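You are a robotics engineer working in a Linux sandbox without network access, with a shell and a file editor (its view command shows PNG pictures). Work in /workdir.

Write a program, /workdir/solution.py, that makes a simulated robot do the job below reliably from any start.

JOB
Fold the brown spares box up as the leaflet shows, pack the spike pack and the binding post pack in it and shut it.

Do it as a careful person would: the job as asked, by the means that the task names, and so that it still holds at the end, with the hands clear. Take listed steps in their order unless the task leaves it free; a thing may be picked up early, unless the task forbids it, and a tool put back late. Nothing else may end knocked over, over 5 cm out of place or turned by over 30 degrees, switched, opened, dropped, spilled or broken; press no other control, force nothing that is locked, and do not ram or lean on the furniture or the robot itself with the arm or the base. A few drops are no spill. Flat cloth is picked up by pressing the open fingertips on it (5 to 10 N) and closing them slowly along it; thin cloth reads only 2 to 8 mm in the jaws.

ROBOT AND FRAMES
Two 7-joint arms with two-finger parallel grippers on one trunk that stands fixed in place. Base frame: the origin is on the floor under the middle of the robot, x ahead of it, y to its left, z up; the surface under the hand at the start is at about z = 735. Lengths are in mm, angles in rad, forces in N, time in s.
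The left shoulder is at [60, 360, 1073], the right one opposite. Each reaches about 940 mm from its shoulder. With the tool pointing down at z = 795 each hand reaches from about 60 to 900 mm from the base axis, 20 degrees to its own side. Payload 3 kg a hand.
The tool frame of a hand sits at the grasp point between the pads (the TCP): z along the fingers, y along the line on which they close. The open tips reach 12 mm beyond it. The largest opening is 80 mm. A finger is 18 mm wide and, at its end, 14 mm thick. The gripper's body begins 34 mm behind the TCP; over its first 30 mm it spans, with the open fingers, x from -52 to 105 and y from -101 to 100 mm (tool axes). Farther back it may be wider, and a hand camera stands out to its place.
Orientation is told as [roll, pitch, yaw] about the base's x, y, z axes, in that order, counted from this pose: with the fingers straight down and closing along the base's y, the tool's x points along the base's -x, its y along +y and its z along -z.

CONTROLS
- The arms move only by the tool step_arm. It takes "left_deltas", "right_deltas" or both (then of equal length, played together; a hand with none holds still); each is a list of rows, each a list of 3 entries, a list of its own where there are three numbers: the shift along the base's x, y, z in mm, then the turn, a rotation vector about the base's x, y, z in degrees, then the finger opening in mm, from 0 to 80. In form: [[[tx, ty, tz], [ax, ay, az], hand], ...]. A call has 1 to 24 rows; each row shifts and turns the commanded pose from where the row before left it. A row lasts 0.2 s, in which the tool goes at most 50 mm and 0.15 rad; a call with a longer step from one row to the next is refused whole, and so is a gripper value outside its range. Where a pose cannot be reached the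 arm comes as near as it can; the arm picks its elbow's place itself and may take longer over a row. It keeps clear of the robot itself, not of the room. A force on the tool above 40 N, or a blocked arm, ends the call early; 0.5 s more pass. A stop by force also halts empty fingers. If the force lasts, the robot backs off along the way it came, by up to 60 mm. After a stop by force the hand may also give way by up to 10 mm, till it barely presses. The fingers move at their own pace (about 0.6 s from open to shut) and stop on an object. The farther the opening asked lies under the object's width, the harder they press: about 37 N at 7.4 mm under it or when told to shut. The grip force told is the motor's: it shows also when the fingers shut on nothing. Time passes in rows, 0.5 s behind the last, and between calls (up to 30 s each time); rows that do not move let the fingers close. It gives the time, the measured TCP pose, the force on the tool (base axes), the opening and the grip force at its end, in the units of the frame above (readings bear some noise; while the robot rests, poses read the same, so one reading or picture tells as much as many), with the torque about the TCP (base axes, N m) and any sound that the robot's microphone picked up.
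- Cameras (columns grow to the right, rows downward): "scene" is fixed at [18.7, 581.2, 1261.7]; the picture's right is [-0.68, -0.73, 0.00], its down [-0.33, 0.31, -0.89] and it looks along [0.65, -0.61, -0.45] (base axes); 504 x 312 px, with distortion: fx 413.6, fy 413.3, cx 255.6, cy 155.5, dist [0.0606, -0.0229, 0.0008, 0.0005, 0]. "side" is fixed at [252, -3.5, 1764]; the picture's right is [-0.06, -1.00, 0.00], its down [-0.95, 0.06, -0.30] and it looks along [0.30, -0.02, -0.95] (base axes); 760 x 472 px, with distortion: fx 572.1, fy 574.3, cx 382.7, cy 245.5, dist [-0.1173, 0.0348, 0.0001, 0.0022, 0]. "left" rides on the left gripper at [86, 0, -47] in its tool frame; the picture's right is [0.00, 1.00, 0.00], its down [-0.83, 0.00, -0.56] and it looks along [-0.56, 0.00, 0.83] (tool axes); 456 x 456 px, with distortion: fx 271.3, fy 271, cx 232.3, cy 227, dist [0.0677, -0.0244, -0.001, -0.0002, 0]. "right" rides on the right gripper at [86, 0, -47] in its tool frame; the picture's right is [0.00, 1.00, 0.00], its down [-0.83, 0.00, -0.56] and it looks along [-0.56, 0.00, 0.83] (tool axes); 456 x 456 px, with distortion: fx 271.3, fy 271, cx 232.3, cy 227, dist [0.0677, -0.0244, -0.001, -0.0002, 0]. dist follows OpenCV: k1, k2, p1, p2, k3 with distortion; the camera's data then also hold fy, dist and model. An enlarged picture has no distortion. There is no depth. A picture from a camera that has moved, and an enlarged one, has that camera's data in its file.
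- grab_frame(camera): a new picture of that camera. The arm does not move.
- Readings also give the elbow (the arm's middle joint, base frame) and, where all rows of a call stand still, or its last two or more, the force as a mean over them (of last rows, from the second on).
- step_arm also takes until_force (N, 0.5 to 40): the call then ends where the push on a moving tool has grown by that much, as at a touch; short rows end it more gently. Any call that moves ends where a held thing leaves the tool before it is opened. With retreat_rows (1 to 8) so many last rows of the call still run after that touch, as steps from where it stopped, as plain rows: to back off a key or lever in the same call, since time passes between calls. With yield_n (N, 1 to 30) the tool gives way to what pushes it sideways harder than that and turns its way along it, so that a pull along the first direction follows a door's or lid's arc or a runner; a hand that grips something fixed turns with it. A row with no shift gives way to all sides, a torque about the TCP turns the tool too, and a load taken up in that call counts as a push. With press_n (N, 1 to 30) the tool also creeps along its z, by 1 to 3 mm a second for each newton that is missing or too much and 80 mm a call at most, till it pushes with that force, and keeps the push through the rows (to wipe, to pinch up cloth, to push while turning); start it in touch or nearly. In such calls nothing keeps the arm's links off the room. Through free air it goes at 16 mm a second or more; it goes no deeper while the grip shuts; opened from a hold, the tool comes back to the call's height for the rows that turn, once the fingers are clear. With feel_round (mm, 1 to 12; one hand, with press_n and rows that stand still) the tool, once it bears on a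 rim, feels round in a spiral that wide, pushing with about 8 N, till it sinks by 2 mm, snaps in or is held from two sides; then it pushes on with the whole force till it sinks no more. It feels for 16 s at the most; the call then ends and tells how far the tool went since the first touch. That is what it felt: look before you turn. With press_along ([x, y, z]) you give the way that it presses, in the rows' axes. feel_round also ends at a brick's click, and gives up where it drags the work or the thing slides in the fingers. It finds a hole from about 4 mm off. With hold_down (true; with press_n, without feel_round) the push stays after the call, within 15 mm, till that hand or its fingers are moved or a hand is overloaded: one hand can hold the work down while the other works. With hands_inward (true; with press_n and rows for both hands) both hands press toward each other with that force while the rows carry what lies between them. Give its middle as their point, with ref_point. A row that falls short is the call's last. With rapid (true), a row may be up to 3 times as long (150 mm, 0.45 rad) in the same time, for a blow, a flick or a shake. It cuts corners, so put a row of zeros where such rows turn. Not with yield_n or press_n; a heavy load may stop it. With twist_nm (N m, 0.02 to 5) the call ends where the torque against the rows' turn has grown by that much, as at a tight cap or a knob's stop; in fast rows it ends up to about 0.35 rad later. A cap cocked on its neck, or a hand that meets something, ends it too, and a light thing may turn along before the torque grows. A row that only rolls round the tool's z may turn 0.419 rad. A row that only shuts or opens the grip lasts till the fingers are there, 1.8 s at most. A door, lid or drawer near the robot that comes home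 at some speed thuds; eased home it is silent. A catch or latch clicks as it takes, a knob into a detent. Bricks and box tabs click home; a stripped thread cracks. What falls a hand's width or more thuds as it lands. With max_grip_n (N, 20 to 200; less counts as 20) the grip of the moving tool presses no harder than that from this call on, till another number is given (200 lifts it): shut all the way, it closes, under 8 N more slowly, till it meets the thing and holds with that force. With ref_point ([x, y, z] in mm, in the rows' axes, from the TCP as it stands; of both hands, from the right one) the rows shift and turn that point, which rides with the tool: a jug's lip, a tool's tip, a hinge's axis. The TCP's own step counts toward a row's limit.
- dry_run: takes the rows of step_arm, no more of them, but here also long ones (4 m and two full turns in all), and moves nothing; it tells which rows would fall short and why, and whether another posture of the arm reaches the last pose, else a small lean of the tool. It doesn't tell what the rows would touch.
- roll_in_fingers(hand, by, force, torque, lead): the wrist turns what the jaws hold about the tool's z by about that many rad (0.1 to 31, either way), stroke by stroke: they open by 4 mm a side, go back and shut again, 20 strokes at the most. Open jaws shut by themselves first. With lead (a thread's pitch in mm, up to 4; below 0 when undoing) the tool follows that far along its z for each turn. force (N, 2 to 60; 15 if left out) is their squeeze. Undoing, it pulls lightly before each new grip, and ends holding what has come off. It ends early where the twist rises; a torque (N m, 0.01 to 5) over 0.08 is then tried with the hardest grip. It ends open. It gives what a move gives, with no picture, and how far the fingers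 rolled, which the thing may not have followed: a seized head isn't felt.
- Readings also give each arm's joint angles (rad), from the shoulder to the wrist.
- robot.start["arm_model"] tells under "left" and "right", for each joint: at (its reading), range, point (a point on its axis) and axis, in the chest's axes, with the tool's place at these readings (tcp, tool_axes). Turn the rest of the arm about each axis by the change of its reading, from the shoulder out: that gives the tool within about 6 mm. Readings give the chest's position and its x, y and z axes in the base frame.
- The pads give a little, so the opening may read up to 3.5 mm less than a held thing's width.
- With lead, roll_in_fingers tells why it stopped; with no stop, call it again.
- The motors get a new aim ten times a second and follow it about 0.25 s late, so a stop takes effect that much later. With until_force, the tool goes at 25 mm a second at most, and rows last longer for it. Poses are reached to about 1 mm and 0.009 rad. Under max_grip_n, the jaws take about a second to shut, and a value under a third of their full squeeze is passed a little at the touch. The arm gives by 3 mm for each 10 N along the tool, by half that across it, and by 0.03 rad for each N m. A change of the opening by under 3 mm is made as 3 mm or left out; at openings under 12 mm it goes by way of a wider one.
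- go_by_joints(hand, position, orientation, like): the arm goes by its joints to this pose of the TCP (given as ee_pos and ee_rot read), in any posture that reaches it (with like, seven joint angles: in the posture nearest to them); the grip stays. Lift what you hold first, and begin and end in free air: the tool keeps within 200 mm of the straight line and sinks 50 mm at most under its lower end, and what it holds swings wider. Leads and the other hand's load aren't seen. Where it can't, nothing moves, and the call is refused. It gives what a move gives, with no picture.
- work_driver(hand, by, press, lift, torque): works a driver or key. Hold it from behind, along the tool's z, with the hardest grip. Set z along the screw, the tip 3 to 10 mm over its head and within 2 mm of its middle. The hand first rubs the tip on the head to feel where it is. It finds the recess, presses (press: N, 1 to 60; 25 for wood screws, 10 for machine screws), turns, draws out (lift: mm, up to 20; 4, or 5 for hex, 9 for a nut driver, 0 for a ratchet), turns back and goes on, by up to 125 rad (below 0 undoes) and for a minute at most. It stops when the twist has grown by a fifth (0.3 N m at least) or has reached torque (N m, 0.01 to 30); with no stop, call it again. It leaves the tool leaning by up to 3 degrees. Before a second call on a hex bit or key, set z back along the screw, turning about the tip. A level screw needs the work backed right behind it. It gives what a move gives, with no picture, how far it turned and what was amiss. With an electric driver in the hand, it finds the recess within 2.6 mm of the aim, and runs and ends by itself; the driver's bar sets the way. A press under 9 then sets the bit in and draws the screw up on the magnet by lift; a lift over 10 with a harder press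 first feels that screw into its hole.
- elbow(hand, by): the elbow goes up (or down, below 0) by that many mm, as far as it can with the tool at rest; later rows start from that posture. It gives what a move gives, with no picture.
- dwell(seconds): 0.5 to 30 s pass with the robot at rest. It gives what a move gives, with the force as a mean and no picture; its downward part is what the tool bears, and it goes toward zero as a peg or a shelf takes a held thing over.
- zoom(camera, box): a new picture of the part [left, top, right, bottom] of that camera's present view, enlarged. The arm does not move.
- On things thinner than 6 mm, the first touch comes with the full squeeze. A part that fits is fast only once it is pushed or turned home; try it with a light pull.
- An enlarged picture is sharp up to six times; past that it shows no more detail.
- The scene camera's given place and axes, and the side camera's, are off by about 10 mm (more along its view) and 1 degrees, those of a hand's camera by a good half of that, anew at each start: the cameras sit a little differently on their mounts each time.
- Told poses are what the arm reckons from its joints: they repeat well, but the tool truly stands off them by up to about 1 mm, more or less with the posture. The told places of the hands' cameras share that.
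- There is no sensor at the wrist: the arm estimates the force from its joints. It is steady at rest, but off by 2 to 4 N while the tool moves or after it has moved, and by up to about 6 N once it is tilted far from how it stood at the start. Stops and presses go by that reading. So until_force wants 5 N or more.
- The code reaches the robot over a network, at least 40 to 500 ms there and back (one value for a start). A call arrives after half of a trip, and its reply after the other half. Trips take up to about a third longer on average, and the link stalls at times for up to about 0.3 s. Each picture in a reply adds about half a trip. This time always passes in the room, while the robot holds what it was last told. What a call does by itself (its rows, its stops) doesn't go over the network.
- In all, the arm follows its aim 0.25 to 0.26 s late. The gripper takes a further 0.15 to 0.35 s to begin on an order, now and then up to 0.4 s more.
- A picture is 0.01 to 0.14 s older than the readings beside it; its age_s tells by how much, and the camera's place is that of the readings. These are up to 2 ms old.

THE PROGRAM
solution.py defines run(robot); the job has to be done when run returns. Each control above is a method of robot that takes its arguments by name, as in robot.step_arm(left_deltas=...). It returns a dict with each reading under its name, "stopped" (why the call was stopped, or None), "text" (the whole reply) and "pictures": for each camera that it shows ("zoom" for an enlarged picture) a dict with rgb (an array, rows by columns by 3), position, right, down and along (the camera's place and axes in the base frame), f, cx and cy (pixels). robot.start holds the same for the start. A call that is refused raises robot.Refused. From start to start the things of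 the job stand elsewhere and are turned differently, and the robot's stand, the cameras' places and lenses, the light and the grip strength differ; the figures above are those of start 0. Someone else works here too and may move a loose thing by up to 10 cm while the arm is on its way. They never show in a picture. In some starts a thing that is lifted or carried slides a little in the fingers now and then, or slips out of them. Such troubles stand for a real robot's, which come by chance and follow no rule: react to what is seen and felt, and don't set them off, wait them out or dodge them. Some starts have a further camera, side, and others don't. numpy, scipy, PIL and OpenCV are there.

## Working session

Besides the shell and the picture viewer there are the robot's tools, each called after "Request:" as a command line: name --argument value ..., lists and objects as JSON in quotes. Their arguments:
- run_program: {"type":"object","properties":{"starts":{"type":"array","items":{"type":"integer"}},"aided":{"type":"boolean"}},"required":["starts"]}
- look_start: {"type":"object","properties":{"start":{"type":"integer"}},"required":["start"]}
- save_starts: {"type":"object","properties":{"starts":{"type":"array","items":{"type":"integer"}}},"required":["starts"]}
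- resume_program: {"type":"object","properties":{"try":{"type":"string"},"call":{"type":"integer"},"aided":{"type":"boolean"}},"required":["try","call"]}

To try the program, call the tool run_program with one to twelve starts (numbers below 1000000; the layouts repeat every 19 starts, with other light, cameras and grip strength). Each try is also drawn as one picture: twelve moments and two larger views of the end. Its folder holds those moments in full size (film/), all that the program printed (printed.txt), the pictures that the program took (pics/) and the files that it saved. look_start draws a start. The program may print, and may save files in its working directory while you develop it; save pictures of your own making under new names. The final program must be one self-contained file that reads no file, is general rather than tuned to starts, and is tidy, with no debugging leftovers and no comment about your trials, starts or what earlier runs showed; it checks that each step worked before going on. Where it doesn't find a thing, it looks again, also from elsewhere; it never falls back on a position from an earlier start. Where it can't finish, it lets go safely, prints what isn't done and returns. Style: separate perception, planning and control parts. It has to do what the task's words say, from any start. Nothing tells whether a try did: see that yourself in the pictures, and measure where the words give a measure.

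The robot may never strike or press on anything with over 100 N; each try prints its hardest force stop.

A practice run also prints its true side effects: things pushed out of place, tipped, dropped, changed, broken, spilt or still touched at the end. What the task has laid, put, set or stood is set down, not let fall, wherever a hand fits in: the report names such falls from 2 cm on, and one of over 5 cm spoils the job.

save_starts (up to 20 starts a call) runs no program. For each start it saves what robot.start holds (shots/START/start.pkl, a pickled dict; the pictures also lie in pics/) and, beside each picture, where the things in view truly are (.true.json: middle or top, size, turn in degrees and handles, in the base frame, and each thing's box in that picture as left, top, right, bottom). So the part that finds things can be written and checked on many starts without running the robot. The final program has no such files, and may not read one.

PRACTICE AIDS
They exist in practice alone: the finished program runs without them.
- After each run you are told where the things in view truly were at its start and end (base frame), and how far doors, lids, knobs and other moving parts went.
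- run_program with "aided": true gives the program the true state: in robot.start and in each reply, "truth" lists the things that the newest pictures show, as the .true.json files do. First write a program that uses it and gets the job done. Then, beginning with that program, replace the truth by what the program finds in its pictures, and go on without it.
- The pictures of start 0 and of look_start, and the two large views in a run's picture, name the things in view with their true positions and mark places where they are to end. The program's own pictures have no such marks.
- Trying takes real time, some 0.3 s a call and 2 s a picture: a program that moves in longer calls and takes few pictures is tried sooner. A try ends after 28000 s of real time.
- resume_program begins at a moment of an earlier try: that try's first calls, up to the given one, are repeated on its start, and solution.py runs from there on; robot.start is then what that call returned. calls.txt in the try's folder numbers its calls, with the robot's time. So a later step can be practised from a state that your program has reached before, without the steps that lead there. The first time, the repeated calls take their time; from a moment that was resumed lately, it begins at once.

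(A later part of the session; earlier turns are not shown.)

```bash
cd /workdir && cat src/a_model.py src/c_plan.py
```

```text
"""Fold the brown spares box up, pack the spike pack and the binding post pack in it, and shut it.

Parts: geometry, the model of the box, perception (hand cameras), planning (poses and paths),
control (rows for the arms) and the job (steps, each checked by a look or by feel).

Box frame: origin in the middle of the box's floor, on the bench; Y toward the front wall, Z up.
Lengths are in mm, angles in degrees, forces in N.
"""
import itertools
import math
import re
from collections import namedtuple
from contextlib import suppress
from functools import partial

import cv2
import numpy as np
from scipy.optimize import least_squares
from scipy.spatial.transform import Rotation

# ======================================================================== geometry

HANDS = ('left', 'right')
BENCH_Z = 735.0
SHOULDER = {'left': (60.0, 360.0), 'right': (60.0, -360.0)}
DOWN = np.diag([-1.0, 1.0, -1.0])
UP = np.array([0.0, 0.0, 1.0])
TIP = 12.0
FINGER_HALF_WIDTH = 9.0


def vec(*values):
    return np.array(values, float)


def sin(degrees):
    return math.sin(math.radians(degrees))


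def cos(degrees):
    return math.cos(math.radians(degrees))


def wrap(degrees, period=360.0):
    return (degrees + period / 2) % period - period / 2


def rot(axis, degrees):
    axis = np.eye(3)['xyz'.index(axis)] if isinstance(axis, str) else np.asarray(axis, float)
    return cv2.Rodrigues(axis / np.linalg.norm(axis) * math.radians(degrees))[0]


Pose = namedtuple('Pose', 'position axes grip', defaults=(None, None, None))


class Place(namedtuple('Place', 'x y yaw')):
    """Where a thing lies on the bench."""

    @property
    def axes(self):
        return rot('z', self.yaw)

    @property
    def origin(self):
        return vec(self.x, self.y, BENCH_Z)

    def to_base(self, points):
        return np.asarray(points, float) @ self.axes.T + self.origin

    def from_base(self, points):
        return (np.asarray(points, float) - self.origin) @ self.axes

    def carry(self, pose):
        """A tool pose that is given in this frame, in the base frame."""
        return Pose(None if pose.position is None else self.to_base(pose.position),
                    None if pose.axes is None else self.axes @ pose.axes, pose.grip)

    def toward(self, other, share):
        return Place(*(vec(*self) + share * (vec(*other) - vec(*self))))


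BASE = Place(0.0, 0.0, 0.0)


def rectangle(x0, x1, y0, y1):
    return [(x0, y0), (x1, y0), (x1, y1), (x0, y1)]


def cuboid(xs, ys, zs):
    return np.array(list(itertools.product(xs, ys, zs)), float)


# ======================================================================== the box and the packs

CARD = 3.0
SIDE_X, FRONT_Y, BACK_Y, EAR_Y, WING_X = 91.5, 86.7, -86.0, 83.0, 87.0
WALL, WALL_TOP, INNER_WALL, LID, FLAP, WING = 51.3, 7.0, 48.3, 163.0, 43.0, 43.6
LID_Y = -137.0
FLAP_Y = LID_Y - LID
PACK_SIZE = {'binding post pack': (78.0, 48.0, 22.0), 'spike pack': (70.0, 44.0, 22.0)}

Panel = namedtuple('Panel', 'parent hinge outward outlines')


def side_name(sx):
    return 'far side' if sx > 0 else 'near side'


def ear_name(sx, sy):
    return ('far' if sx > 0 else 'near') + (' front ear' if sy > 0 else ' back ear')


def wing_name(sx):
    return 'far wing' if sx > 0 else 'near wing'


def make_panels():
    """The flat blank: convex outlines, each panel hinged on one that is listed before it."""
    top_y = FRONT_Y + WALL
    inner_y = top_y + WALL_TOP
    end_y = inner_y + INNER_WALL
    panels = {
        'floor': Panel(None, None, None, [rectangle(-SIDE_X, SIDE_X, BACK_Y, FRONT_Y)]),
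        'front wall': Panel('floor', (0, FRONT_Y), (0, 1), [rectangle(-93, 93, FRONT_Y, top_y)]),
        'wall top': Panel('front wall', (0, top_y), (0, 1), [rectangle(-89, 89, top_y, inner_y)]),
        'inner wall': Panel('wall top', (0, inner_y), (0, 1), [rectangle(-86, 86, inner_y, end_y),
                                                               rectangle(34, 67, end_y, end_y + 3),
                                                               rectangle(-67, -34, end_y, end_y + 3)]),
        'back wall': Panel('floor', (0, BACK_Y), (0, -1), [rectangle(-92, 92, LID_Y, BACK_Y)]),
        'lid': Panel('back wall', (0, LID_Y), (0, -1), [rectangle(-88, 88, FLAP_Y, LID_Y)]),
        'flap': Panel('lid', (0, FLAP_Y), (0, -1),
                      [[(-82.5, FLAP_Y), (82.5, FLAP_Y), (70.5, FLAP_Y - FLAP), (-70.5, FLAP_Y - FLAP)]]),
    }
    ear = [(95, EAR_Y), (140.5, EAR_Y), (140.5, 122), (131.5, 143), (95, 143)]
    wing = [(WING_X, -145), (97, -147), (105, -152), (114, -163), (123, -177), (WING_X + WING, -192),
            (WING_X + WING, -279), (WING_X, -295)]
    for sx in (1, -1):
        panels[side_name(sx)] = Panel('floor', (sx * SIDE_X, 0), (sx, 0),
                                      [rectangle(sx * SIDE_X, sx * (SIDE_X + WALL), -84, 84)])
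        panels[wing_name(sx)] = Panel('lid', (sx * WING_X, 0), (sx, 0), [[(sx * x, y) for x, y in wing]])
        for sy in (1, -1):
            panels[ear_name(sx, sy)] = Panel(side_name(sx), (0, sy * EAR_Y), (0, sy),
                                             [[(sx * x, sy * y) for x, y in ear]])
    return panels


PANELS = make_panels()
CREASES = [name for name in PANELS if name != 'floor']


def panel_frames(folds):
    """For each panel the turn and shift that take it from the flat blank to these crease angles."""
    frames = {'floor': (np.eye(3), np.zeros(3))}
    for name in CREASES:
        panel = PANELS[name]
        turn = rot((panel.outward[1], -panel.outward[0], 0), folds[name])
        hinge = vec(*panel.hinge, CARD / 2)
        axes, shift = frames[panel.parent]
        frames[name] = (axes @ turn, axes @ (hinge - turn @ hinge) + shift)
    return frames


def panel_solids(place, folds):
    """The corners of each convex piece of card, in the base frame."""
    for name, (axes, shift) in panel_frames(folds).items():
        for outline in PANELS[name].outlines:
            corners = vec(*[(x, y, z) for x, y in outline for z in (0, CARD)])
            yield place.to_base(corners @ axes.T + shift)


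def make_rim_samples(spacing=4.0):
    """Points on both rims of every panel: panel number, point, direction of the rim, the two faces' normals."""
    rows = []
    for number, panel in enumerate(PANELS.values()):
        for outline in panel.outlines:
            corners = vec(*[(x, y, 0) for x, y in outline])
            for a, b in zip(corners, np.roll(corners, -1, axis=0)):
                length = np.linalg.norm(b - a)
                along = (b - a) / length
                cut = np.cross(along, UP)
                cut *= np.sign(cut @ (a - corners.mean(axis=0)))
                for s, face in itertools.product(np.arange(3.0, length - 2.9, spacing), (0, 1)):
                    rows.append((number, a + s * along + face * CARD * UP, along, cut, (2 * face - 1) * UP))
    return [np.array(column) for column in zip(*rows)]


RIM_PANEL, RIM_POINT, RIM_ALONG, RIM_CUT, RIM_FACE = make_rim_samples()


def rim_frames(place, folds, which):
    """The turn and shift, into the base frame, of the rim samples with these numbers."""
    frames = panel_frames(folds)
    axes = place.axes @ np.array([frames[name][0] for name in PANELS])
    shifts = place.to_base([frames[name][1] for name in PANELS])
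    return axes[RIM_PANEL[which]], shifts[RIM_PANEL[which]]


def turned(axes, vectors):
    return np.einsum('nij,nj->ni', axes, vectors)


def rim_points(place, folds, which):
    axes, shifts = rim_frames(place, folds, which)
    return turned(axes, RIM_POINT[which]) + shifts


# ======================================================================== planning

Stroke = namedtuple('Stroke', 'poses step turn push rest wait guard in_air',
                    defaults=(40.0, 8.0, None, 0, 0.0, None, False))
Stroke.__doc__ = """Poses walked in one go, at most step mm and turn degrees a row.

push: the force that the tool is to put on the work; rest: still rows behind them; wait: seconds behind them;
guard: the force that ends the stroke; in_air: it ends clear of everything."""

REACH = 765.0
ROOM_TO_DRIFT = 22.0
FINGER = 15.0
CREEP_TIME = 8.0
WRIST_GIVE = 1.3
PINCH_HEIGHT = 14.5
WALL_HEIGHT = WALL + CARD


def flight(*poses, step=40.0):
    return Stroke(poses, step, in_air=True)


def gripping(opening, rest=0, wait=0.0):
    return Stroke([Pose(grip=opening)], rest=rest, wait=wait)


def tool(point, axes, grip=None, at=(0, 0, TIP)):
    """The pose that puts this point of the tool, by default the middle between its tips, on that point."""
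    return Pose(vec(*point) - axes @ vec(*at), axes, grip)


def outward(hand, lean=0.0):
    """Fingers down and closing along X; the camera, and the lean, are away from the other hand."""
    sign = -1 if hand == 'left' else 1
    return rot('x', sign * lean) @ rot('z', sign * 90) @ DOWN


def ray(angle):
    """The direction, as (inward, up), of a panel that is folded by this angle."""
    return vec(-cos(angle), sin(angle))


def outer_face(*links):
    """The spot on the outside of a chain of panels; each link is (length, fold)."""
    spot, angle = vec(0, CARD / 2), 0.0
    for length, fold in links:
        angle += fold
        spot = spot + length * ray(angle)
    return spot + CARD / 2 * ray(angle - 90)


def stretch(hand, point):
    return math.dist(SHOULDER[hand], point[:2])


class Crease(namedtuple('Crease', 'hinge inward length axes behind first_bend opening', defaults=(14.0, 36.0, 50.0))):
    """A crease on the bench and a hand that closes across it. Spots are (inward of the hinge, up).

    In the first bend the inner finger stands so far behind the crease; the panel is folded on with this opening."""

    def outer_pad(self, spot, opening, tilt=0.0):
        inward = vec(*self.inward, 0)
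        turn = rot(np.cross(UP, inward), tilt)
        middle = vec(*self.hinge, spot[1]) + inward * spot[0] + turn @ inward * opening / 2
        return tool(middle, turn @ self.axes, opening)

    def inner_pad(self, spot, opening):
        return self.outer_pad((spot[0] - opening, spot[1]), opening)

    def hover(self, height=70.0):
        return self.outer_pad((-self.length - 7, height), self.length + 14)


def side_crease(sx):
    return Crease((sx * SIDE_X, 20), (-sx, 0), WALL, outward('right'), behind=11.0, first_bend=42.0, opening=80.0)


def wing_crease(sx):
    return Crease((sx * WING_X, -265), (-sx, 0), WING, outward('right'))


FLAP_CREASE = Crease((0, FLAP_Y), (0, 1), FLAP, DOWN)
INNER_WALL_CREASE = Crease((0, 141.5), (0, -1), 51.8, DOWN)

Hold = namedtuple('Hold', 'hand spot lean opening force')
INNER_WALL_HOLD = Hold('left', (0, 163), 5, 70, 21.0)
EARS_HOLD = Hold('right', (0, -125), 8, 80, 18.0)
WINGS_HOLD = Hold('left', (0, -142), 17, 80, 23.0)
LOOKOUT = {'left': tool((0, 140, 170), outward('left'), 80), 'right': tool((0, -225, 190), outward('right'), 80)}
HIGH_LOOKOUT = {'left': tool((0, 130, 300), outward('left'), 80), 'right': tool((0, -220, 300), outward('right'), 80)}
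TRAY_LOOKOUT = tool((0, 40, 150), outward('left'), 80)
WING_LOOKOUT = tool((0, -310, 150), outward('right', 4), 80)
LID_LOOKOUT = tool((-130, 110, 150), rot('z', -45) @ rot('y', -25) @ DOWN, 80)
BEHIND_LID = tool((0, -370, 270), outward('right', 25), 72)
SEARCH_POINTS = ((420, 190), (560, 260), (560, 60), (330, 280), (330, 40), (680, 200))
SURVEY_POINTS = (((420, 190, 270), (420, -220, 270)), ((560, 120, 270), (560, -300, 270)),
                 ((330, 100, 300), (330, -320, 300)))
CALIBRATION_POSES = ((tool((-90, 150, 130), DOWN), tool((-60, -200, 150), DOWN)),
                     (tool((-40, 120, 250), outward('left')), tool((0, -150, 120), outward('right'))),
                     (tool((-40, 130, 130), outward('left')), LOOKOUT['right']))


FRONT_RAISED, FRONT_LOCKED = (51, 33, 6), (90, 88, 92)
FRONT_UNROLLED = ((0, 0, 0), (8, 8, 5), (25, 15, 5), (50, 10, 6), FRONT_RAISED)
FRONT_ROLLED = (FRONT_RAISED, (52, 55, 10), (52, 57, 50), FRONT_LOCKED)
LID_STATES = ((0, 0), (10, 4), (19, 7), (30, 11), (40, 16), (46, 28), (50, 42), (53, 57), (68, 60), (83, 65), (85, 75),
              (87, 84), (88, 93))


def hold_pose(hold, height):
    """The open fingertips this high over the card."""
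    return tool((*hold.spot, CARD + FINGER_HALF_WIDTH * sin(hold.lean) + height), outward(hold.hand, hold.lean),
                hold.opening)


def slide_poses(height):
    return {'left': tool((-35, 160, height), outward('left'), 40), 'right': tool((0, -120, height), outward('right'), 40)}


def work_place(place, edge, reaches):
    """The nearest square place at which the hands reach these points, clear of the bench's edge or well over it."""
    x = edge + 170 if edge + 170 <= 620 else edge + 113
    rows = np.arange(-400.0, 200.0, 2.0)
    excess = [max(REACH, *[stretch(hand, (x + dx, y + dy)) for hand, dx, dy in reaches]) for y in rows]
    return Place(x, float(rows[np.argmin(10 * vec(*excess) + np.abs(rows - place.y))]), 0.0)


TRAY_REACHES = (('right', 113, 20), ('left', 110, 116), ('left', 24, 12))
LID_REACHES = (('left', 0, -128), ('right', 112, -265))


def plan_first_bend(crease):
    """Lift a flat panel's edge: one pad on the edge, the other finger pressing behind the crease, and tilt."""
    length, opening = crease.length, crease.length + crease.behind
    crease = crease._replace(hinge=vec(*crease.hinge) + crease.inward)
    inward = vec(*crease.inward, 0)
    push = 7.5 * inward - 18 * UP

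    def beside(gap, height):
        return crease.outer_pad((-length - gap, height), opening, -2)

    def pinch(angle, squeeze=5.0):
        edge = outer_face((length, angle))
        rise, run = edge[1] - CARD, crease.behind + FINGER - edge[0]
        span = math.hypot(rise, run) - FINGER
        tilt = math.degrees(math.atan2(rise, run if rise > 0 else opening))
        position = crease.outer_pad(edge + (0, 0.9), span, tilt).position
        return Pose(position, crease.outer_pad(edge, span, tilt + WRIST_GIVE).axes, span - squeeze)

    top = pinch(crease.first_bend).position
    return [flight(beside(6, 45), beside(6, 8), step=25),
            Stroke([beside(6, 0.5), beside(0, 0.5)], 3),
            Stroke([pinch(0, 0)], 3, push=push),
            Stroke([pinch(0)], push=push, rest=3),
            Stroke([pinch(angle) for angle in np.linspace(0, crease.first_bend, 5)[1:]], 3, 2, push=push, rest=3),
            Stroke([Pose(top + 3 * UP - 2 * inward), Pose(top + 4 * UP - 12 * inward)], 4),
            gripping(min(opening + 14, 80), rest=2)]


def plan_fold(crease, now, top):
    """Sweep a bent panel over with the outer pad and keep it there, as the card springs back a good third."""
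    length = crease.length

    def spot(angle):
        if angle <= 90:
            return outer_face((length - 3.5 * math.sqrt(abs(cos(angle))), angle)) - (0, 7)
        return outer_face((length - 7 - 5 * min(1.0, (angle - 90) / 60), angle))

    def pad(place, tilt=0.0):
        return crease.outer_pad(place, crease.opening, tilt)

    first = max(14.0, now - 12)
    outside = (min(spot(first)[0], outer_face((length, now))[0]) - 8, spot(first)[1] - (2 if first < 20 else 0))
    rising = [pad(spot(angle), -3) for angle in np.linspace(first, 82, 8)] if first < 82 else []
    return [flight(pad((outside[0], length + 18), -3), pad((outside[0], outside[1] + 16), -3), step=20),
            Stroke([pad(outside, -3)] + rising, 4),
            Stroke([pad(spot(angle)) for angle in np.linspace(90, min(top, 140), 6)], 5),
            Stroke([pad(spot(angle)) for angle in np.linspace(min(top, 140), top, 4)], 2, wait=CREEP_TIME),
            flight(*[pad(spot(angle)) for angle in np.arange(top, 89, -12)], pad((-22, length - 9)),
                   pad((-42, length - 12)), pad((-42, length + 28)), step=9)]


def ear_pose(hand, sx, sy, inward, beyond, opening=48, height=17):
    return tool((sx * (SIDE_X - inward), sy * (84 + beyond), height), outward(hand), opening)


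def plan_ear(hand, sx, sy):
    """Turn an ear in with the outer pad, then pinch it against its side with the other one.

    A back ear is pinched closer: if it stood out behind, the back wall would jam under it."""
    def at(*spots):
        return [ear_pose(hand, sx, sy, *spot) for spot in spots]

    return [flight(*at((-18, 32, 64, 80), (-18, 32, 64)), step=25),
            Stroke(at((4, 40), (42, 40), (58, 24), (62, 6)), 7),
            Stroke(at((58, 66), (-6, 66)), 15),
            Stroke(at((-6, 40), (-2, 14), (9, -2), (10, -24)), 7),
            gripping(27 if sy > 0 else 23, wait=CREEP_TIME),
            gripping(48, rest=2),
            flight(*at((10, -10), (10, 22), (10, 22, 48, 80)), step=12)]


def side_grip_pose(x, height, grip=None):
    return tool((x, -55, height), outward('right', 18), grip)


def plan_side_grip():
    """The right hand takes the near side and bears down on it."""
    return [flight(side_grip_pose(-95, 85, 44), side_grip_pose(-95, 40), step=25),
            Stroke([side_grip_pose(-SIDE_X, 28)], 8), gripping(16, rest=3), gripping(0, rest=5),
            Stroke([side_grip_pose(-SIDE_X, 23)], 3, rest=2)]


def front_crease(x):
    return Crease((x, FRONT_Y), (0, -1), WALL, DOWN)


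def on_inner_wall(wall, top, inner, radius):
    return outer_face((WALL, wall), (WALL_TOP, top), (radius, inner))


def plan_front_wall():
    """Ramp the front wall up by the inner wall's end, and bend the inner wall inward."""
    def pad(wall, bend, radius, tilt=0.0, x=24, short=0.0):
        spot = on_inner_wall(wall, bend / 2, bend / 2, radius) - short * ray(90 - tilt)
        return front_crease(x).outer_pad(spot, 70, -tilt)

    def low(inward, height):
        return front_crease(0).outer_pad((inward, height), 70, -3)

    under_end = [pad(wall, bend, INNER_WALL, tilt, 0, 9) for wall, bend, tilt in
                 ((2, 20, 6), (7, 28, 15), (13, 34, 24), (20, 38, 25))]
    on_face = [pad(*args) for args in ((30, 42, 39, 25, 0), (40, 44, 38, 20, 8), (52, 46, 37, 10, 16), (62, 48, 36),
                                       (72, 48, 36), (85, 48, 36))]
    return [flight(low(-114, 20), step=25),
            Stroke([low(-114, 1.5), low(-104, 1.5)], 5),
            Stroke(under_end + on_face, 5),
            Stroke([pad(90, bend, 36) for bend in (55, 70, 85)], 5, wait=6),
            Stroke([pad(wall, bend, 36) for wall, bend in ((80, 70), (60, 55), (40, 35))], 12),
            flight(front_crease(24).inner_pad((-75, 125), 50), step=25)]


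def closing(spot, slack):
    """The inner finger on this spot of the inner wall, the outer one on the front wall."""
    return Stroke([front_crease(24).inner_pad(spot, spot[0] + slack)], 4, rest=2)


def plan_roll_over():
    """Roll the inner wall over with the inner finger till the outer one backs the front wall."""
    crease = front_crease(24)
    by_heel = [crease.inner_pad(on_inner_wall(*args) - (FINGER, 0), 50) for args in
               ((45, 38, 7, 36), (55, 44, 8, 36), (70, 53, 9, 36), (85, 64, 11, 37), (90, 72, 13, 37))]
    return [flight(crease.inner_pad((-75, 125), 50), crease.inner_pad((-75, 72), 50), step=25),
            Stroke(by_heel + [crease.inner_pad(on_inner_wall(90, 83, 15, 23), 50)], 5),
            *[closing(on_inner_wall(90, *args), 1.5) for args in ((93.5, 16.5, 25), (100, 25, 28))]]


def plan_take_over():
    """With the inner wall rolled over already: push the front wall up and bring the inner finger over it."""
    def pad(inward, height, opening=80):
        return front_crease(24).outer_pad((inward, height), opening)

    return [flight(pad(-60, 100), pad(-60, 36), step=25),
            Stroke([pad(-36, 36), pad(-16, 42), pad(-1.5, 45), pad(-1.5, 51)], 5),
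            *[Stroke([pad(-1.5, 51, opening)], 4, rest=2) for opening in (66, 54, 44, 37)]]


def plan_fold_down():
    """Close the fingers step by step on their way down, till the tabs meet the floor."""
    return [*[closing(on_inner_wall(90, 98, *args), 2.5) for args in ((26, 33), (35, 39), (46, 42), (55, 42))],
            *[Stroke([wall_pinch(PINCH_HEIGHT, opening, 0, opening)], 4, rest=3) for opening in (22, 17, 12)]]


def wall_pinch(height, span=10.0, tilt=1.0, grip=0.0):
    """The outer pad on the front wall, with the fingers this far apart."""
    return front_crease(24).outer_pad((-1.5, height), span, tilt)._replace(grip=grip)


def plan_tab_nudge(span):
    """Grip anew and rock outward: that lifts the tabs off the floor, and the walls close by a few mm."""
    return [Stroke([wall_pinch(PINCH_HEIGHT, span, -3, span + 3)], 4, rest=2),
            Stroke([wall_pinch(PINCH_HEIGHT, span, 3, span + 3)], 4, 4),
            gripping(0, rest=4),
            Stroke([wall_pinch(PINCH_HEIGHT + 1, span - closed, tilt) for closed, tilt in ((1, -1), (3, -6))], 4, 2, rest=4)]


def plan_tab_push():
    return [Stroke([wall_pinch(PINCH_HEIGHT, 10, tilt)], 4, 2, rest=3) for tilt in (-2, 3)] + [
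        Stroke([wall_pinch(height)], 2, rest=3) for height in (11, 8, 5, 2, -1)]


def plan_front_grip(height):
    return [flight(wall_pinch(62, grip=44), step=25), Stroke([wall_pinch(height, grip=44)], 8, guard=14),
            gripping(16, rest=3), gripping(0, rest=4), Stroke([wall_pinch(height)], push=-20 * UP, step=3, rest=2)]


def seating_pose(height):
    return tool((0, EAR_Y, height), DOWN, 0)


def on_lid(wall, lid, radius=LID):
    """A point in the middle of the lid's outside."""
    inward, up = outer_face((BACK_Y - LID_Y, wall), (radius, lid))
    return vec(0, BACK_Y + inward, up)


def wall_top_pose(height, lean):
    return tool((0, 92, height), outward('left', lean), 40, at=(FINGER_HALF_WIDTH, 0, TIP))


def plan_wall_top_hold(lean):
    return [flight(wall_top_pose(110, lean), wall_top_pose(60, lean), step=25), Stroke([wall_top_pose(48, lean)], 3)]


def plan_lid_lift(flap):
    """Take the standing flap, and lift lid and back wall by it far enough for a finger to get under the lid."""
    def at(wall, lid, fold, grip=None):
        point = on_lid(wall, lid) - vec(0, *CARD / 2 * ray(wall + lid - 90)) + vec(0, *18 * ray(wall + lid + fold))
        return tool(point, rot('x', 90 - wall - lid - fold) @ DOWN, grip)

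    leaning = rot('x', 15) @ DOWN
    return [flight(tool((0, -330, 110), leaning, 50), tool((0, -318, 45), leaning), step=25),
            Stroke([at(0, 0, flap)], 8), gripping(0, rest=2),
            Stroke([at(*args) for args in ((3, 8, 72), (10, 14, 68), (20, 18, 63), (30, 20, 58), (40, 21, 54),
                                           (50, 22, 52))], 10, wait=5),
            Stroke([at(40, 18, 54), at(28, 10, 54)], 10), gripping(40, rest=2),
            flight(Pose(at(28, 10, 54).position + 60 * UP))]


def lid_push(point, tilt, overlap=0.0, yaw=85.0, edge=FINGER_HALF_WIDTH):
    """One finger of the open hand on this point of the lid, with the other one a little off the lid."""
    axes = rot('x', tilt) @ rot('z', yaw) @ rot('x', -4) @ DOWN
    return tool(point, axes, 72, at=(-edge, (72 + FINGER) / 2, TIP - overlap))


def plan_lid_raise():
    """Push the lid from behind till the back wall stands."""
    by_end = [lid_push(on_lid(wall, lid, 162), lean, 12) for wall, lid, lean in
              ((16, 10, 45), (23, 14, 41), (33, 17, 33), (46, 21, 23))]
    by_face = [lid_push(on_lid(*args), 15) for args in ((55, 25, 148), (68, 28, 140), (80, 30, 125), (90, 35, 110))]
    return [flight(lid_push((0, -340, 200), 30), lid_push((0, -312, 92), 45, 12), step=25),
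            Stroke(by_end + by_face, 10)]


def plan_lid_release():
    """Let the standing back wall settle, and ease off it."""
    back = [lid_push(on_lid(*args), 15) for args in ((80, 30, 125), (68, 28, 140), (50, 20, 145), (32, 14, 150))]
    return [Stroke([Pose()], wait=3), Stroke(back, 12), flight(BEHIND_LID)]


def near_hinge(angle, yaw=85.0, edge=FINGER_HALF_WIDTH):
    return lid_push(on_lid(89.5, angle - 89.5, 67 + edge), 22, 0, yaw, edge)


def plan_lid_takeover():
    """Slide down the lid to near its hinge, while the box still has its stop."""
    return [Stroke([near_hinge(128)], 5, 3)]


def plan_lid_lowering():
    """Bring the lid down till its wings are in, and turn the hand about its fingertip, as sliding drags the box."""
    return [Stroke([near_hinge(angle) for angle in range(134, 159, 6)], 5),
            Stroke([near_hinge(158, yaw, 0) for yaw in np.linspace(85, 0, 12)], 8, rest=1, in_air=True)]


def straddle(tilt, y=-89.5, height=44.0):
    """One finger backs the back wall; the other, on the lid, sets how far it is down."""
    return tool((0, y, height), rot('x', tilt) @ DOWN, 72, at=(0, -36, TIP))


def flap_push(y, height, lean):
    return tool((0, y, height), outward('left', lean), 40, at=(-FINGER_HALF_WIDTH, 0, TIP))


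def plan_tucking():
    """The left hand sweeps the flap's tip behind the front wall, the right one lets the lid down."""
    sweep = [flap_push(*args) for args in ((100, 66, 0), (92, 64, 3), (84, 62, 8), (78, 61, 12), (73, 61, 12))]
    return [('right', [Stroke([straddle(29, -95, 43), straddle(29)], 3, 3)]),
            ('left', [flight(flap_push(118, 110, 0), flap_push(112, 68, 0), step=25), Stroke(sweep, 3)]),
            ('right', [Stroke([straddle(tilt)], turn=2) for tilt in (25, 21, 17)]),
            ('left', [Stroke([flap_push(90, 64, 12)], 6)]),
            ('right', [Stroke([straddle(tilt)], turn=2) for tilt in (13, 9, 6)]),
            ('left', [flight(flap_push(130, 130, 12), step=30)]),
            ('right', [flight(straddle(6, -96, 52), step=4), flight(straddle(6, -96, 150))])]


def spot_in_box(others):
    """The corner of the floor that lies farthest from the packs that are in the box."""
    spots = [vec(x, y, 0) for y in (20, -35) for x in (31, -31)]
    return max(spots, key=lambda spot: min((math.dist(spot, other) for other in others), default=0))


def leaves_room_for_lid(points):
    """Whether these points lie inside of where the wings and the flap come down."""
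    return bool(np.all(np.abs(points[:, :2] - (0, -6)) < (80, 76)))


def pack_pose(place, height, grip=None):
    """The left hand across a pack at this place. It leans toward its shoulder where the pack is far from it."""
    away = vec(*place[:2]) - SHOULDER['left']
    lean = rot((away[1], -away[0], 0), float(np.clip((np.linalg.norm(away) - REACH) / 4.5, 0, 22)))
    return tool((place.x, place.y, height), lean @ rot('z', place.yaw) @ DOWN, grip)


def grasp_height(place, opening):
    """How high the middle of the tips has to stay for the lower finger to clear the bench."""
    rise = np.abs(pack_pose(place, 0).axes[2, :2]) @ (FINGER_HALF_WIDTH, opening / 2 + FINGER)
    return float(np.clip(rise + 1.5, 6, 15))


def facing_robot(place):
    """Of the two ways to name a pack's turn, the one with which the camera is toward the robot or the left."""
    return place._replace(yaw=wrap(place.yaw + 30, 180) - 30)


def gap_to(area, points):
    """How far these points stay outside a rectangle (half width, from, to); below 0 inside."""
    half, low, high = area
    return np.maximum(np.abs(points[..., 0]) - half, np.maximum(low - points[..., 1], points[..., 1] - high)).min(axis=-1)


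BLANK_AREAS = ((155, -355, 155), (105, -355, 208))
FOLDING_AREAS = ((178, -380, 172), (105, -380, 232))
TRAY_AREA = (130, -380, 128)


def room_needed(now, tray_place, lid_place):
    """The areas, each with its frame, that the card and the fingers will pass over."""
    shares = np.linspace(0, 1, 6)
    return ([(now.toward(tray_place, share), area) for share in shares for area in BLANK_AREAS]
            + [(tray_place, area) for area in FOLDING_AREAS]
            + [(tray_place.toward(lid_place, share), TRAY_AREA) for share in shares])


def pack_rim(name, place):
    length, width, _ = PACK_SIZE[name]
    return place.to_base(cuboid(np.linspace(-length / 2, length / 2, 4), (-width / 2, 0, width / 2), (0,)))


def room_left(rims, needed):
    return np.min([gap_to(area, frame.from_base(rims)) for frame, area in needed], axis=0)


def parking_place(name, place, needed, bench, others, farthest):
    """The nearest place for a pack that is out of the way, within reach, and with room for the hand round it."""
    places = [Place(x, y, yaw) for x in np.arange(bench.edge + 60, farthest, 12.0)
              for y in np.arange(-100.0, 460.0, 12.0) for yaw in (0.0, -90.0)]
    centres = vec(*[p[:2] for p in places])
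    margins = [room_left(np.array([pack_rim(name, p) for p in places]), needed) - 18,
               REACH - 15 - np.linalg.norm(centres - SHOULDER['left'], axis=1),
               bench.room(centres) - 125,
               *[np.linalg.norm(centres - other[:2], axis=1) - 115 for other in others]]
    cost = np.linalg.norm(centres - place[:2], axis=1) - 20 * np.minimum(margins, 0).sum(axis=0)
    return places[int(np.argmin(cost))]
```

```bash
cd /workdir && cat src/d_ctl.py src/z_dev.py
```

```text
# ======================================================================== control

GRIP_LIMIT = 21.0
GIVE = 0.40


class Trouble(Exception):
    """A move was stopped, or a step did not give what it should."""


class Touch(Trouble):
    """A guarded move has met something."""


class Arms:
    """Plays strokes as rows and keeps track of what the arms were told."""

    def __init__(self, robot):
        self.robot = robot
        self.reading = robot.start
        self.aim = {hand: Pose(grip=float(np.clip(round(self.opening(hand)), 0, 80))) for hand in HANDS}
        self.anchor(*HANDS)

    def pose(self, hand):
        axes = Rotation.from_euler('xyz', self.reading[hand + '_ee_rot']).as_matrix() @ DOWN
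        return Pose(vec(*self.reading[hand + '_ee_pos']), axes)

    def force(self, hand):
        return vec(*self.reading[hand + '_force'])

    def opening(self, hand):
        return self.reading[hand + '_opening']

    def anchor(self, *hands):
        """Count further moves from the measured pose: right in free air, and after a stop."""
        for hand in hands:
            self.aim[hand] = self.pose(hand)._replace(grip=self.aim[hand].grip)

    def wait(self, seconds):
        self.reading = self.robot.dwell(seconds=seconds)

    def stages(self, paths, step, turn):
        """Cut the hands' paths, which are walked side by side, into poses one row apart."""
        last = {hand: self.aim[hand] for hand in paths}
        stages = []
        for poses in zip(*paths.values()):
            legs = {}
            for hand, pose in zip(paths, poses):
                start = last[hand]
                last[hand] = Pose(*(old if new is None else new for old, new in zip(start, pose)))
                legs[hand] = (start, last[hand].position - start.position,
                              Rotation.from_matrix(last[hand].axes @ start.axes.T).as_rotvec())
            count = max(max(math.ceil(np.linalg.norm(shift) / step), math.ceil(math.degrees(np.linalg.norm(spin)) / turn))
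                        for _, shift, spin in legs.values())
            for share in np.linspace(0, 1, max(count, 1) + 1)[1:]:
                stages.append({hand: Pose(start.position + share * shift, cv2.Rodrigues(share * spin)[0] @ start.axes,
                                          last[hand].grip) for hand, (start, shift, spin) in legs.items()})
        return stages

    def play(self, stages, guard):
        arguments = {'until_force': guard} if guard else {}
        for stage in stages:
            for hand, pose in stage.items():
                spin = Rotation.from_matrix(pose.axes @ self.aim[hand].axes.T).as_rotvec(degrees=True)
                arguments.setdefault(hand + '_deltas', []).append(
                    [(pose.position - self.aim[hand].position).tolist(), spin.tolist(), float(np.clip(pose.grip, 0, 80))])
                self.aim[hand] = pose
        self.reading = self.robot.step_arm(max_grip_n=GRIP_LIMIT, **arguments)
        return self.reading['stopped']

    def move(self, paths, step=40.0, turn=8.0, guard=None):
        """Walk paths in the base frame. Card that slips off a finger stops a call; the move then goes on."""
        stages = self.stages(paths, step, turn)
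        for _ in range(6):
            stopped = None
            while stages and not (stopped := self.play(stages[:24], guard)):
                stages = stages[24:]
            if not stopped:
                return
            idle = {hand: self.aim[hand] for hand in HANDS if hand not in paths}
            self.anchor(*HANDS)
            if 'left the tool' not in stopped:
                raise (Touch if guard else Trouble)(stopped)
            row = re.search(r'stopped in row (\d+)', self.reading['text'])
            stages = [{**idle, **stage} for stage in stages[min(int(row.group(1)) if row else 1, len(stages)) - 1:]]
            stages[:1] = self.stages({hand: [pose] for hand, pose in stages[0].items()}, step, turn)
        raise Trouble('the move was stopped again and again')

    @staticmethod
    def pushing(hand, pose, force):
        """The aim with which the tool pushes with this force at this pose: it lies deeper by what the arm gives."""
        out = vec(*(pose.position[:2] - SHOULDER[hand]), 0)
        length = np.linalg.norm(out)
        frame = np.column_stack([out / length, np.cross(UP, out / length), UP])
        give = vec((0.39, 0, 0.126), (0, 0.5, 0), (0.126, 0, 0.08 + 0.00068 * length))
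        return pose._replace(position=pose.position + frame @ give @ frame.T @ force)

    def follow(self, hand, place, strokes):
        """Play strokes that are planned in the frame of this place."""
        for stroke in strokes:
            poses = [place.carry(pose) for pose in stroke.poses]
            if stroke.push is not None:
                poses = [self.pushing(hand, pose, place.axes @ stroke.push) for pose in poses]
            self.move({hand: poses + [Pose()] * stroke.rest}, stroke.step, stroke.turn, stroke.guard)
            if stroke.wait:
                self.wait(stroke.wait)
            if stroke.in_air:
                self.anchor(hand)

    def fly(self, place, poses):
        """Both hands, or one, through free air."""
        self.move({hand: [place.carry(pose)] for hand, pose in poses.items()})
        self.anchor(*poses)

    def shift(self, hand, offset, step=3.0):
        self.move({hand: [Pose(self.aim[hand].position + offset), Pose(), Pose()]}, step)

    def rise(self, hand, height):
        """Straight up, till the fingertips are at least this high over the bench."""
        position = self.aim[hand].position
        if position[2] < BENCH_Z + TIP + height:
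            self.move({hand: [Pose(vec(*position[:2], BENCH_Z + TIP + height))]}, 25)
            self.anchor(hand)

    def lift_elbow(self, hand):
        """Put an elbow that has drifted in toward the other arm back up."""
        out = vec(*(self.aim[hand].position[:2] - SHOULDER[hand]), 0)
        inward = np.cross(UP, out / np.linalg.norm(out)) * (-1 if hand == 'left' else 1)
        if (vec(*self.reading[hand + '_elbow']) - vec(*SHOULDER[hand], 0)) @ inward > 50:
            self.reading = self.robot.elbow(hand=hand, by=150)
            self.anchor(hand)

    def lower(self, hand, height):
        """Straight down, till the hand meets something or the fingertips are this high over the bench."""
        with suppress(Touch):
            self.move({hand: [Pose(vec(*self.aim[hand].position[:2], BENCH_Z + TIP + height))]}, 5, guard=9)

    def open_up(self, hand):
        """Take the push off the hand, then open its fingers clear of what they held."""
        opened = Pose(grip=max(self.aim[hand].grip, self.opening(hand) + 24))
        self.move({hand: [Pose(self.pose(hand).position), Pose(), opened] + [Pose()] * 3}, 5)

    def bear_down(self, hand, place, pose, force):
        """From just above, press on what lies at this pose, and trim the push by feel."""
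        unloaded = self.force(hand)[2]
        self.follow(hand, place, [Stroke([pose], 3, push=-force * UP, rest=2)])
        for _ in range(2):
            missing = force - (self.force(hand)[2] - unloaded)
            if abs(missing) < 2.5:
                return
            self.shift(hand, -UP * np.clip(GIVE * missing, -4, 4))
        if self.force(hand)[2] - unloaded < force / 2:
            raise Trouble('the hand found nothing to press on')

    def solids(self, seen_from):
        for hand in HANDS:
            pose = self.pose(hand)
            for solid in hand_solids(self.opening(hand), hand != seen_from):
                yield solid @ pose.axes.T + pose.position

    def picture(self, hand):
        return self.robot.grab_frame(camera=hand)['pictures'][hand]




# ======================================================================== DEV HARNESS
import pickle, base64, time, traceback
SH={'left side':'far side','right side':'near side','left front ear':'far front ear','right front ear':'near front ear','left back ear':'far back ear','right back ear':'near back ear','front wall':'front wall','wall top':'wall top','inner wall':'inner wall','back wall':'back wall','lid':'lid','lid flap':'flap','left lid wing':'far wing','right lid wing':'near wing'}
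AB={'far side':'FS','near side':'NS','far front ear':'FF','near front ear':'NF','far back ear':'FB','near back ear':'NB','front wall':'FW','wall top':'WT','inner wall':'IW','back wall':'BW','lid':'LID','flap':'FL','far wing':'FWG','near wing':'NWG'}
PIV={'far side':(91.5,0),'near side':(-91.5,0),'front wall':(0,86.7),'back wall':(0,-86),'lid':(0,-137),'flap':(0,-300),'wall top':(0,138),'inner wall':(0,145),'far wing':(87,-220),'near wing':(-87,-220)}
_print=print
LOG=open('log.txt','w'); JL=open('joints.txt','w'); TX=open('texts.txt','w')
def print(*a): _print(*a); log('PRINT',*a)
def log(*a): _print(*a,file=LOG); LOG.flush()
class Spy:
    def __init__(s,r,n0): s.r=r; s.Refused=r.Refused; s.n=n0; s.T={}; s.fresh=set(); s.start=r.start; s.job=None; s.clock=0; s.tilt={}; s.note(r.start)
    def note(s,r):
        s.fresh=set(); s.clock=r.get('clock',s.clock)
        for t in r.get('truth') or []:
            k=t['name'].replace('brown spares box ',''); k=SH.get(k,k); s.T[k]=t; s.fresh.add(k)
    def true_place(s):
        T=s.T
        if 'brown spares box' not in T: return None
        a=[(0,0.3)]; w=[T['brown spares box']['centre'][:2]]
        for k,p in PIV.items():
            if k in s.fresh and T[k]['pivot'][2]<738.5: a.append(p); w.append(T[k]['pivot'][:2])
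        a=np.array(a,float); w=np.array(w,float); da=a-a.mean(0); dw=w-w.mean(0); y0=T['brown spares box']['yaw']-180
        H=np.array([np.sum(da*dw),np.sum(da[:,0]*dw[:,1]-da[:,1]*dw[:,0])])+1e4*vec(cos(y0),sin(y0))
        yaw=math.degrees(math.atan2(H[1],H[0]))
        return Place(*(w.mean(0)-rot('z',yaw)[:2,:2]@a.mean(0)),yaw)
    def ang(s): return ' '.join(f"{AB[k]}{'=' if k in s.fresh else '~'}{s.T[k]['now']:.0f}" for k in AB if k in s.T and abs(s.T[k]['now'])>1.5)
    def __getattr__(s,name):
        f=getattr(s.r,name)
        def g(**k):
            r=f(**k); s.n+=1; s.note(r)
            if name in('step_arm','dwell','elbow','go_by_joints'):
                p=s.true_place() or s.job.box.place or BASE; out=f'[{s.n}] {r["clock"]:.0f}s'
                for h in HANDS:
                    if h+'_deltas' in k or name!='step_arm':
                        R=Rotation.from_euler('xyz',r[h+'_ee_rot']).as_matrix()@DOWN
                        q=p.from_base(vec(*r[h+'_ee_pos'])+R[:,2]*12); F=p.axes.T@vec(*r[h+'_force'])
                        out+=' %s(%.0f,%.0f,%.1f) F%.0f,%.0f,%.0f w%.0f g%.0f'%(h[0].upper(),*q,*F,r[h+'_opening'],r[h+'_grasp_force'])
                        s.tilt[h]=(math.degrees(math.asin(R[2,1])),float(vec(*r[h+'_torque'])@R[:,0]))
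                log('   ',out,'|',s.ang(),'| box %.0f %.0f %.1f'%p,*(['z%.0f'%zb] if (zb:=s.T.get('brown spares box',{}).get('centre',[0,0,0])[2]-736)>0.5 else []))
                for ln in r['text'].split('\n'):
                    if re.search('stopped|heard|out of reach|short|clear of|near as|other arm|limit of|joint limit',ln) and 'stops so far' not in ln: log('    !!',ln[:200])
                JL.write(f"{s.n} "+' '.join(h[0]+str(r[h+'_elbow'])+str(r[h+'_joint angles']) for h in HANDS)+'\n'); JL.flush()
                TX.write(f"==== {s.n}\n"+r['text']+'\n'); TX.flush()
            return r
        return g
class DevJob(Job):
    def __init__(s,r): super().__init__(r); s.spy=r; r.job=s; s.meta=[]
    def view(s,hand):
        v=super().view(hand); v.n=s.spy.n
        s.meta.append(dict(n=s.spy.n,hand=hand,solids=np.array(list(s.arms.solids(hand))),mount=s.cameras[hand].mount.copy(),cast=s.cameras[hand].cast,card_tone=s.cameras[hand].card_tone,place=s.box.place and tuple(s.box.place),folds=dict(s.box.folds),doubt=dict(s.box.doubt),true=s.spy.true_place() and tuple(s.spy.true_place()),tf={k:s.spy.T[k]['now'] for k in AB if k in s.spy.T},packs={k:(*s.spy.T[k]['centre'],s.spy.T[k]['yaw']) for k in PACK_SIZE if k in s.spy.T}))
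        return v
    def report(s,tag):
        t=s.spy.true_place(); p=s.box.place
        e='err %.1f %.1f %.1f'%(p.x-t.x,p.y-t.y,p.yaw-t.yaw) if t and p else ''
        fo=' '.join(f"{AB[k]}{s.box.folds[k]:.0f}"+(f"/{s.spy.T[k]['now']:.0f}" if k in s.spy.T else '') for k in AB if s.box.doubt[k]>0)
        log(f'  [{s.spy.n}] {tag} at %.0f %.0f %.1f'%(p or BASE),e,'q',' '.join('%.2f'%q for q in QS),fo); QS.clear()
    def look(s,hands,*c):
        try: return super().look(hands,*c)
        finally: s.report('LOOK '+''.join(h[0] for h in hands))
    def see_pack(s,v,name):
        f=super().see_pack(v,name); t=s.spy.T.get(name)
        if f: log('    pack',v.n,name[:5],np.round(f[0]),'miss %.1f'%f[1],t and (t['centre'],wrap(t['yaw'],180)))
        return f
QS=[]
_fit=BoxEstimate.fit
def fit(self,*a,**k):
    q=_fit(self,*a,**k); QS.append(q); return q
BoxEstimate.fit=fit
def get_state(j): return dict(cams={h:(c.mount,c.cast,c.card_tone) for h,c in j.cameras.items()},place=j.box.place and tuple(j.box.place),folds=j.box.folds,doubt=j.box.doubt,bench=j.bench and (j.bench.edge,np.minimum(j.bench.distance,250).astype(np.uint8)),packs={k:tuple(v) for k,v in j.packs.items()},holding={h:(v if isinstance(v,str) else tuple(v)) for h,v in j.holding.items()},aim={h:tuple(v) for h,v in j.arms.aim.items()},T=j.spy.T,fs=j.front_states)
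def set_state(j,d):
    for h,(m,c,*t) in d['cams'].items(): j.cameras[h].mount,j.cameras[h].cast,j.cameras[h].card_tone=m,c,(t or [.56])[0]
    j.front_states=d.get('fs',j.front_states)
    j.box.place=Place(*d['place']); j.box.folds=d['folds']; j.box.doubt=d['doubt']
    j.bench=Bench.__new__(Bench); j.bench.edge,j.bench.distance=d['bench'][0],d['bench'][1].astype(float)
    j.packs={k:Place(*v) for k,v in d['packs'].items()}; j.holding={h:(v if isinstance(v,str) else Hold(*v)) for h,v in d['holding'].items()}
    j.arms.aim={h:Pose(*v) for h,v in d['aim'].items()}; j.spy.T={**d['T'],**j.spy.T}
def run(robot):
    import zlib
    first,n0=(RESUME[0],RESUME[1]) if RESUME else (0,0)
    spy=Spy(robot,n0)
    if 'left_ee_pos' not in spy.start: spy.start=robot.dwell(seconds=.5); spy.n+=1
    job=DevJob(spy)
    if RESUME: set_state(job,pickle.loads(zlib.decompress(base64.b64decode(RESUME[2]))))
    steps=job.steps()
    try:
        for i,(name,step) in enumerate(steps):
            if i<first: continue
            if i>LAST: break
            if i: pickle.dump((i,spy.n,get_state(job)),open(f'state{i}.pkl','wb'))
            log(f'==== {i} {name} call {spy.n}'); step(); job.report('end of step')
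            if i==0: log('  edge',job.bench.edge,'mounts',[c.mount.round(1) for c in job.cameras.values()],'tray',job.work_place())
        else: print('DONE',spy.clock); job.back_off()
    except (Trouble,robot.Refused) as e:
        print(f'FAILED in {i} {name}: {e}'[:200]); job.back_off()
    except Exception:
        print(traceback.format_exc()[-700:])
    finally: pickle.dump(job.meta,open('meta.pkl','wb'))
```

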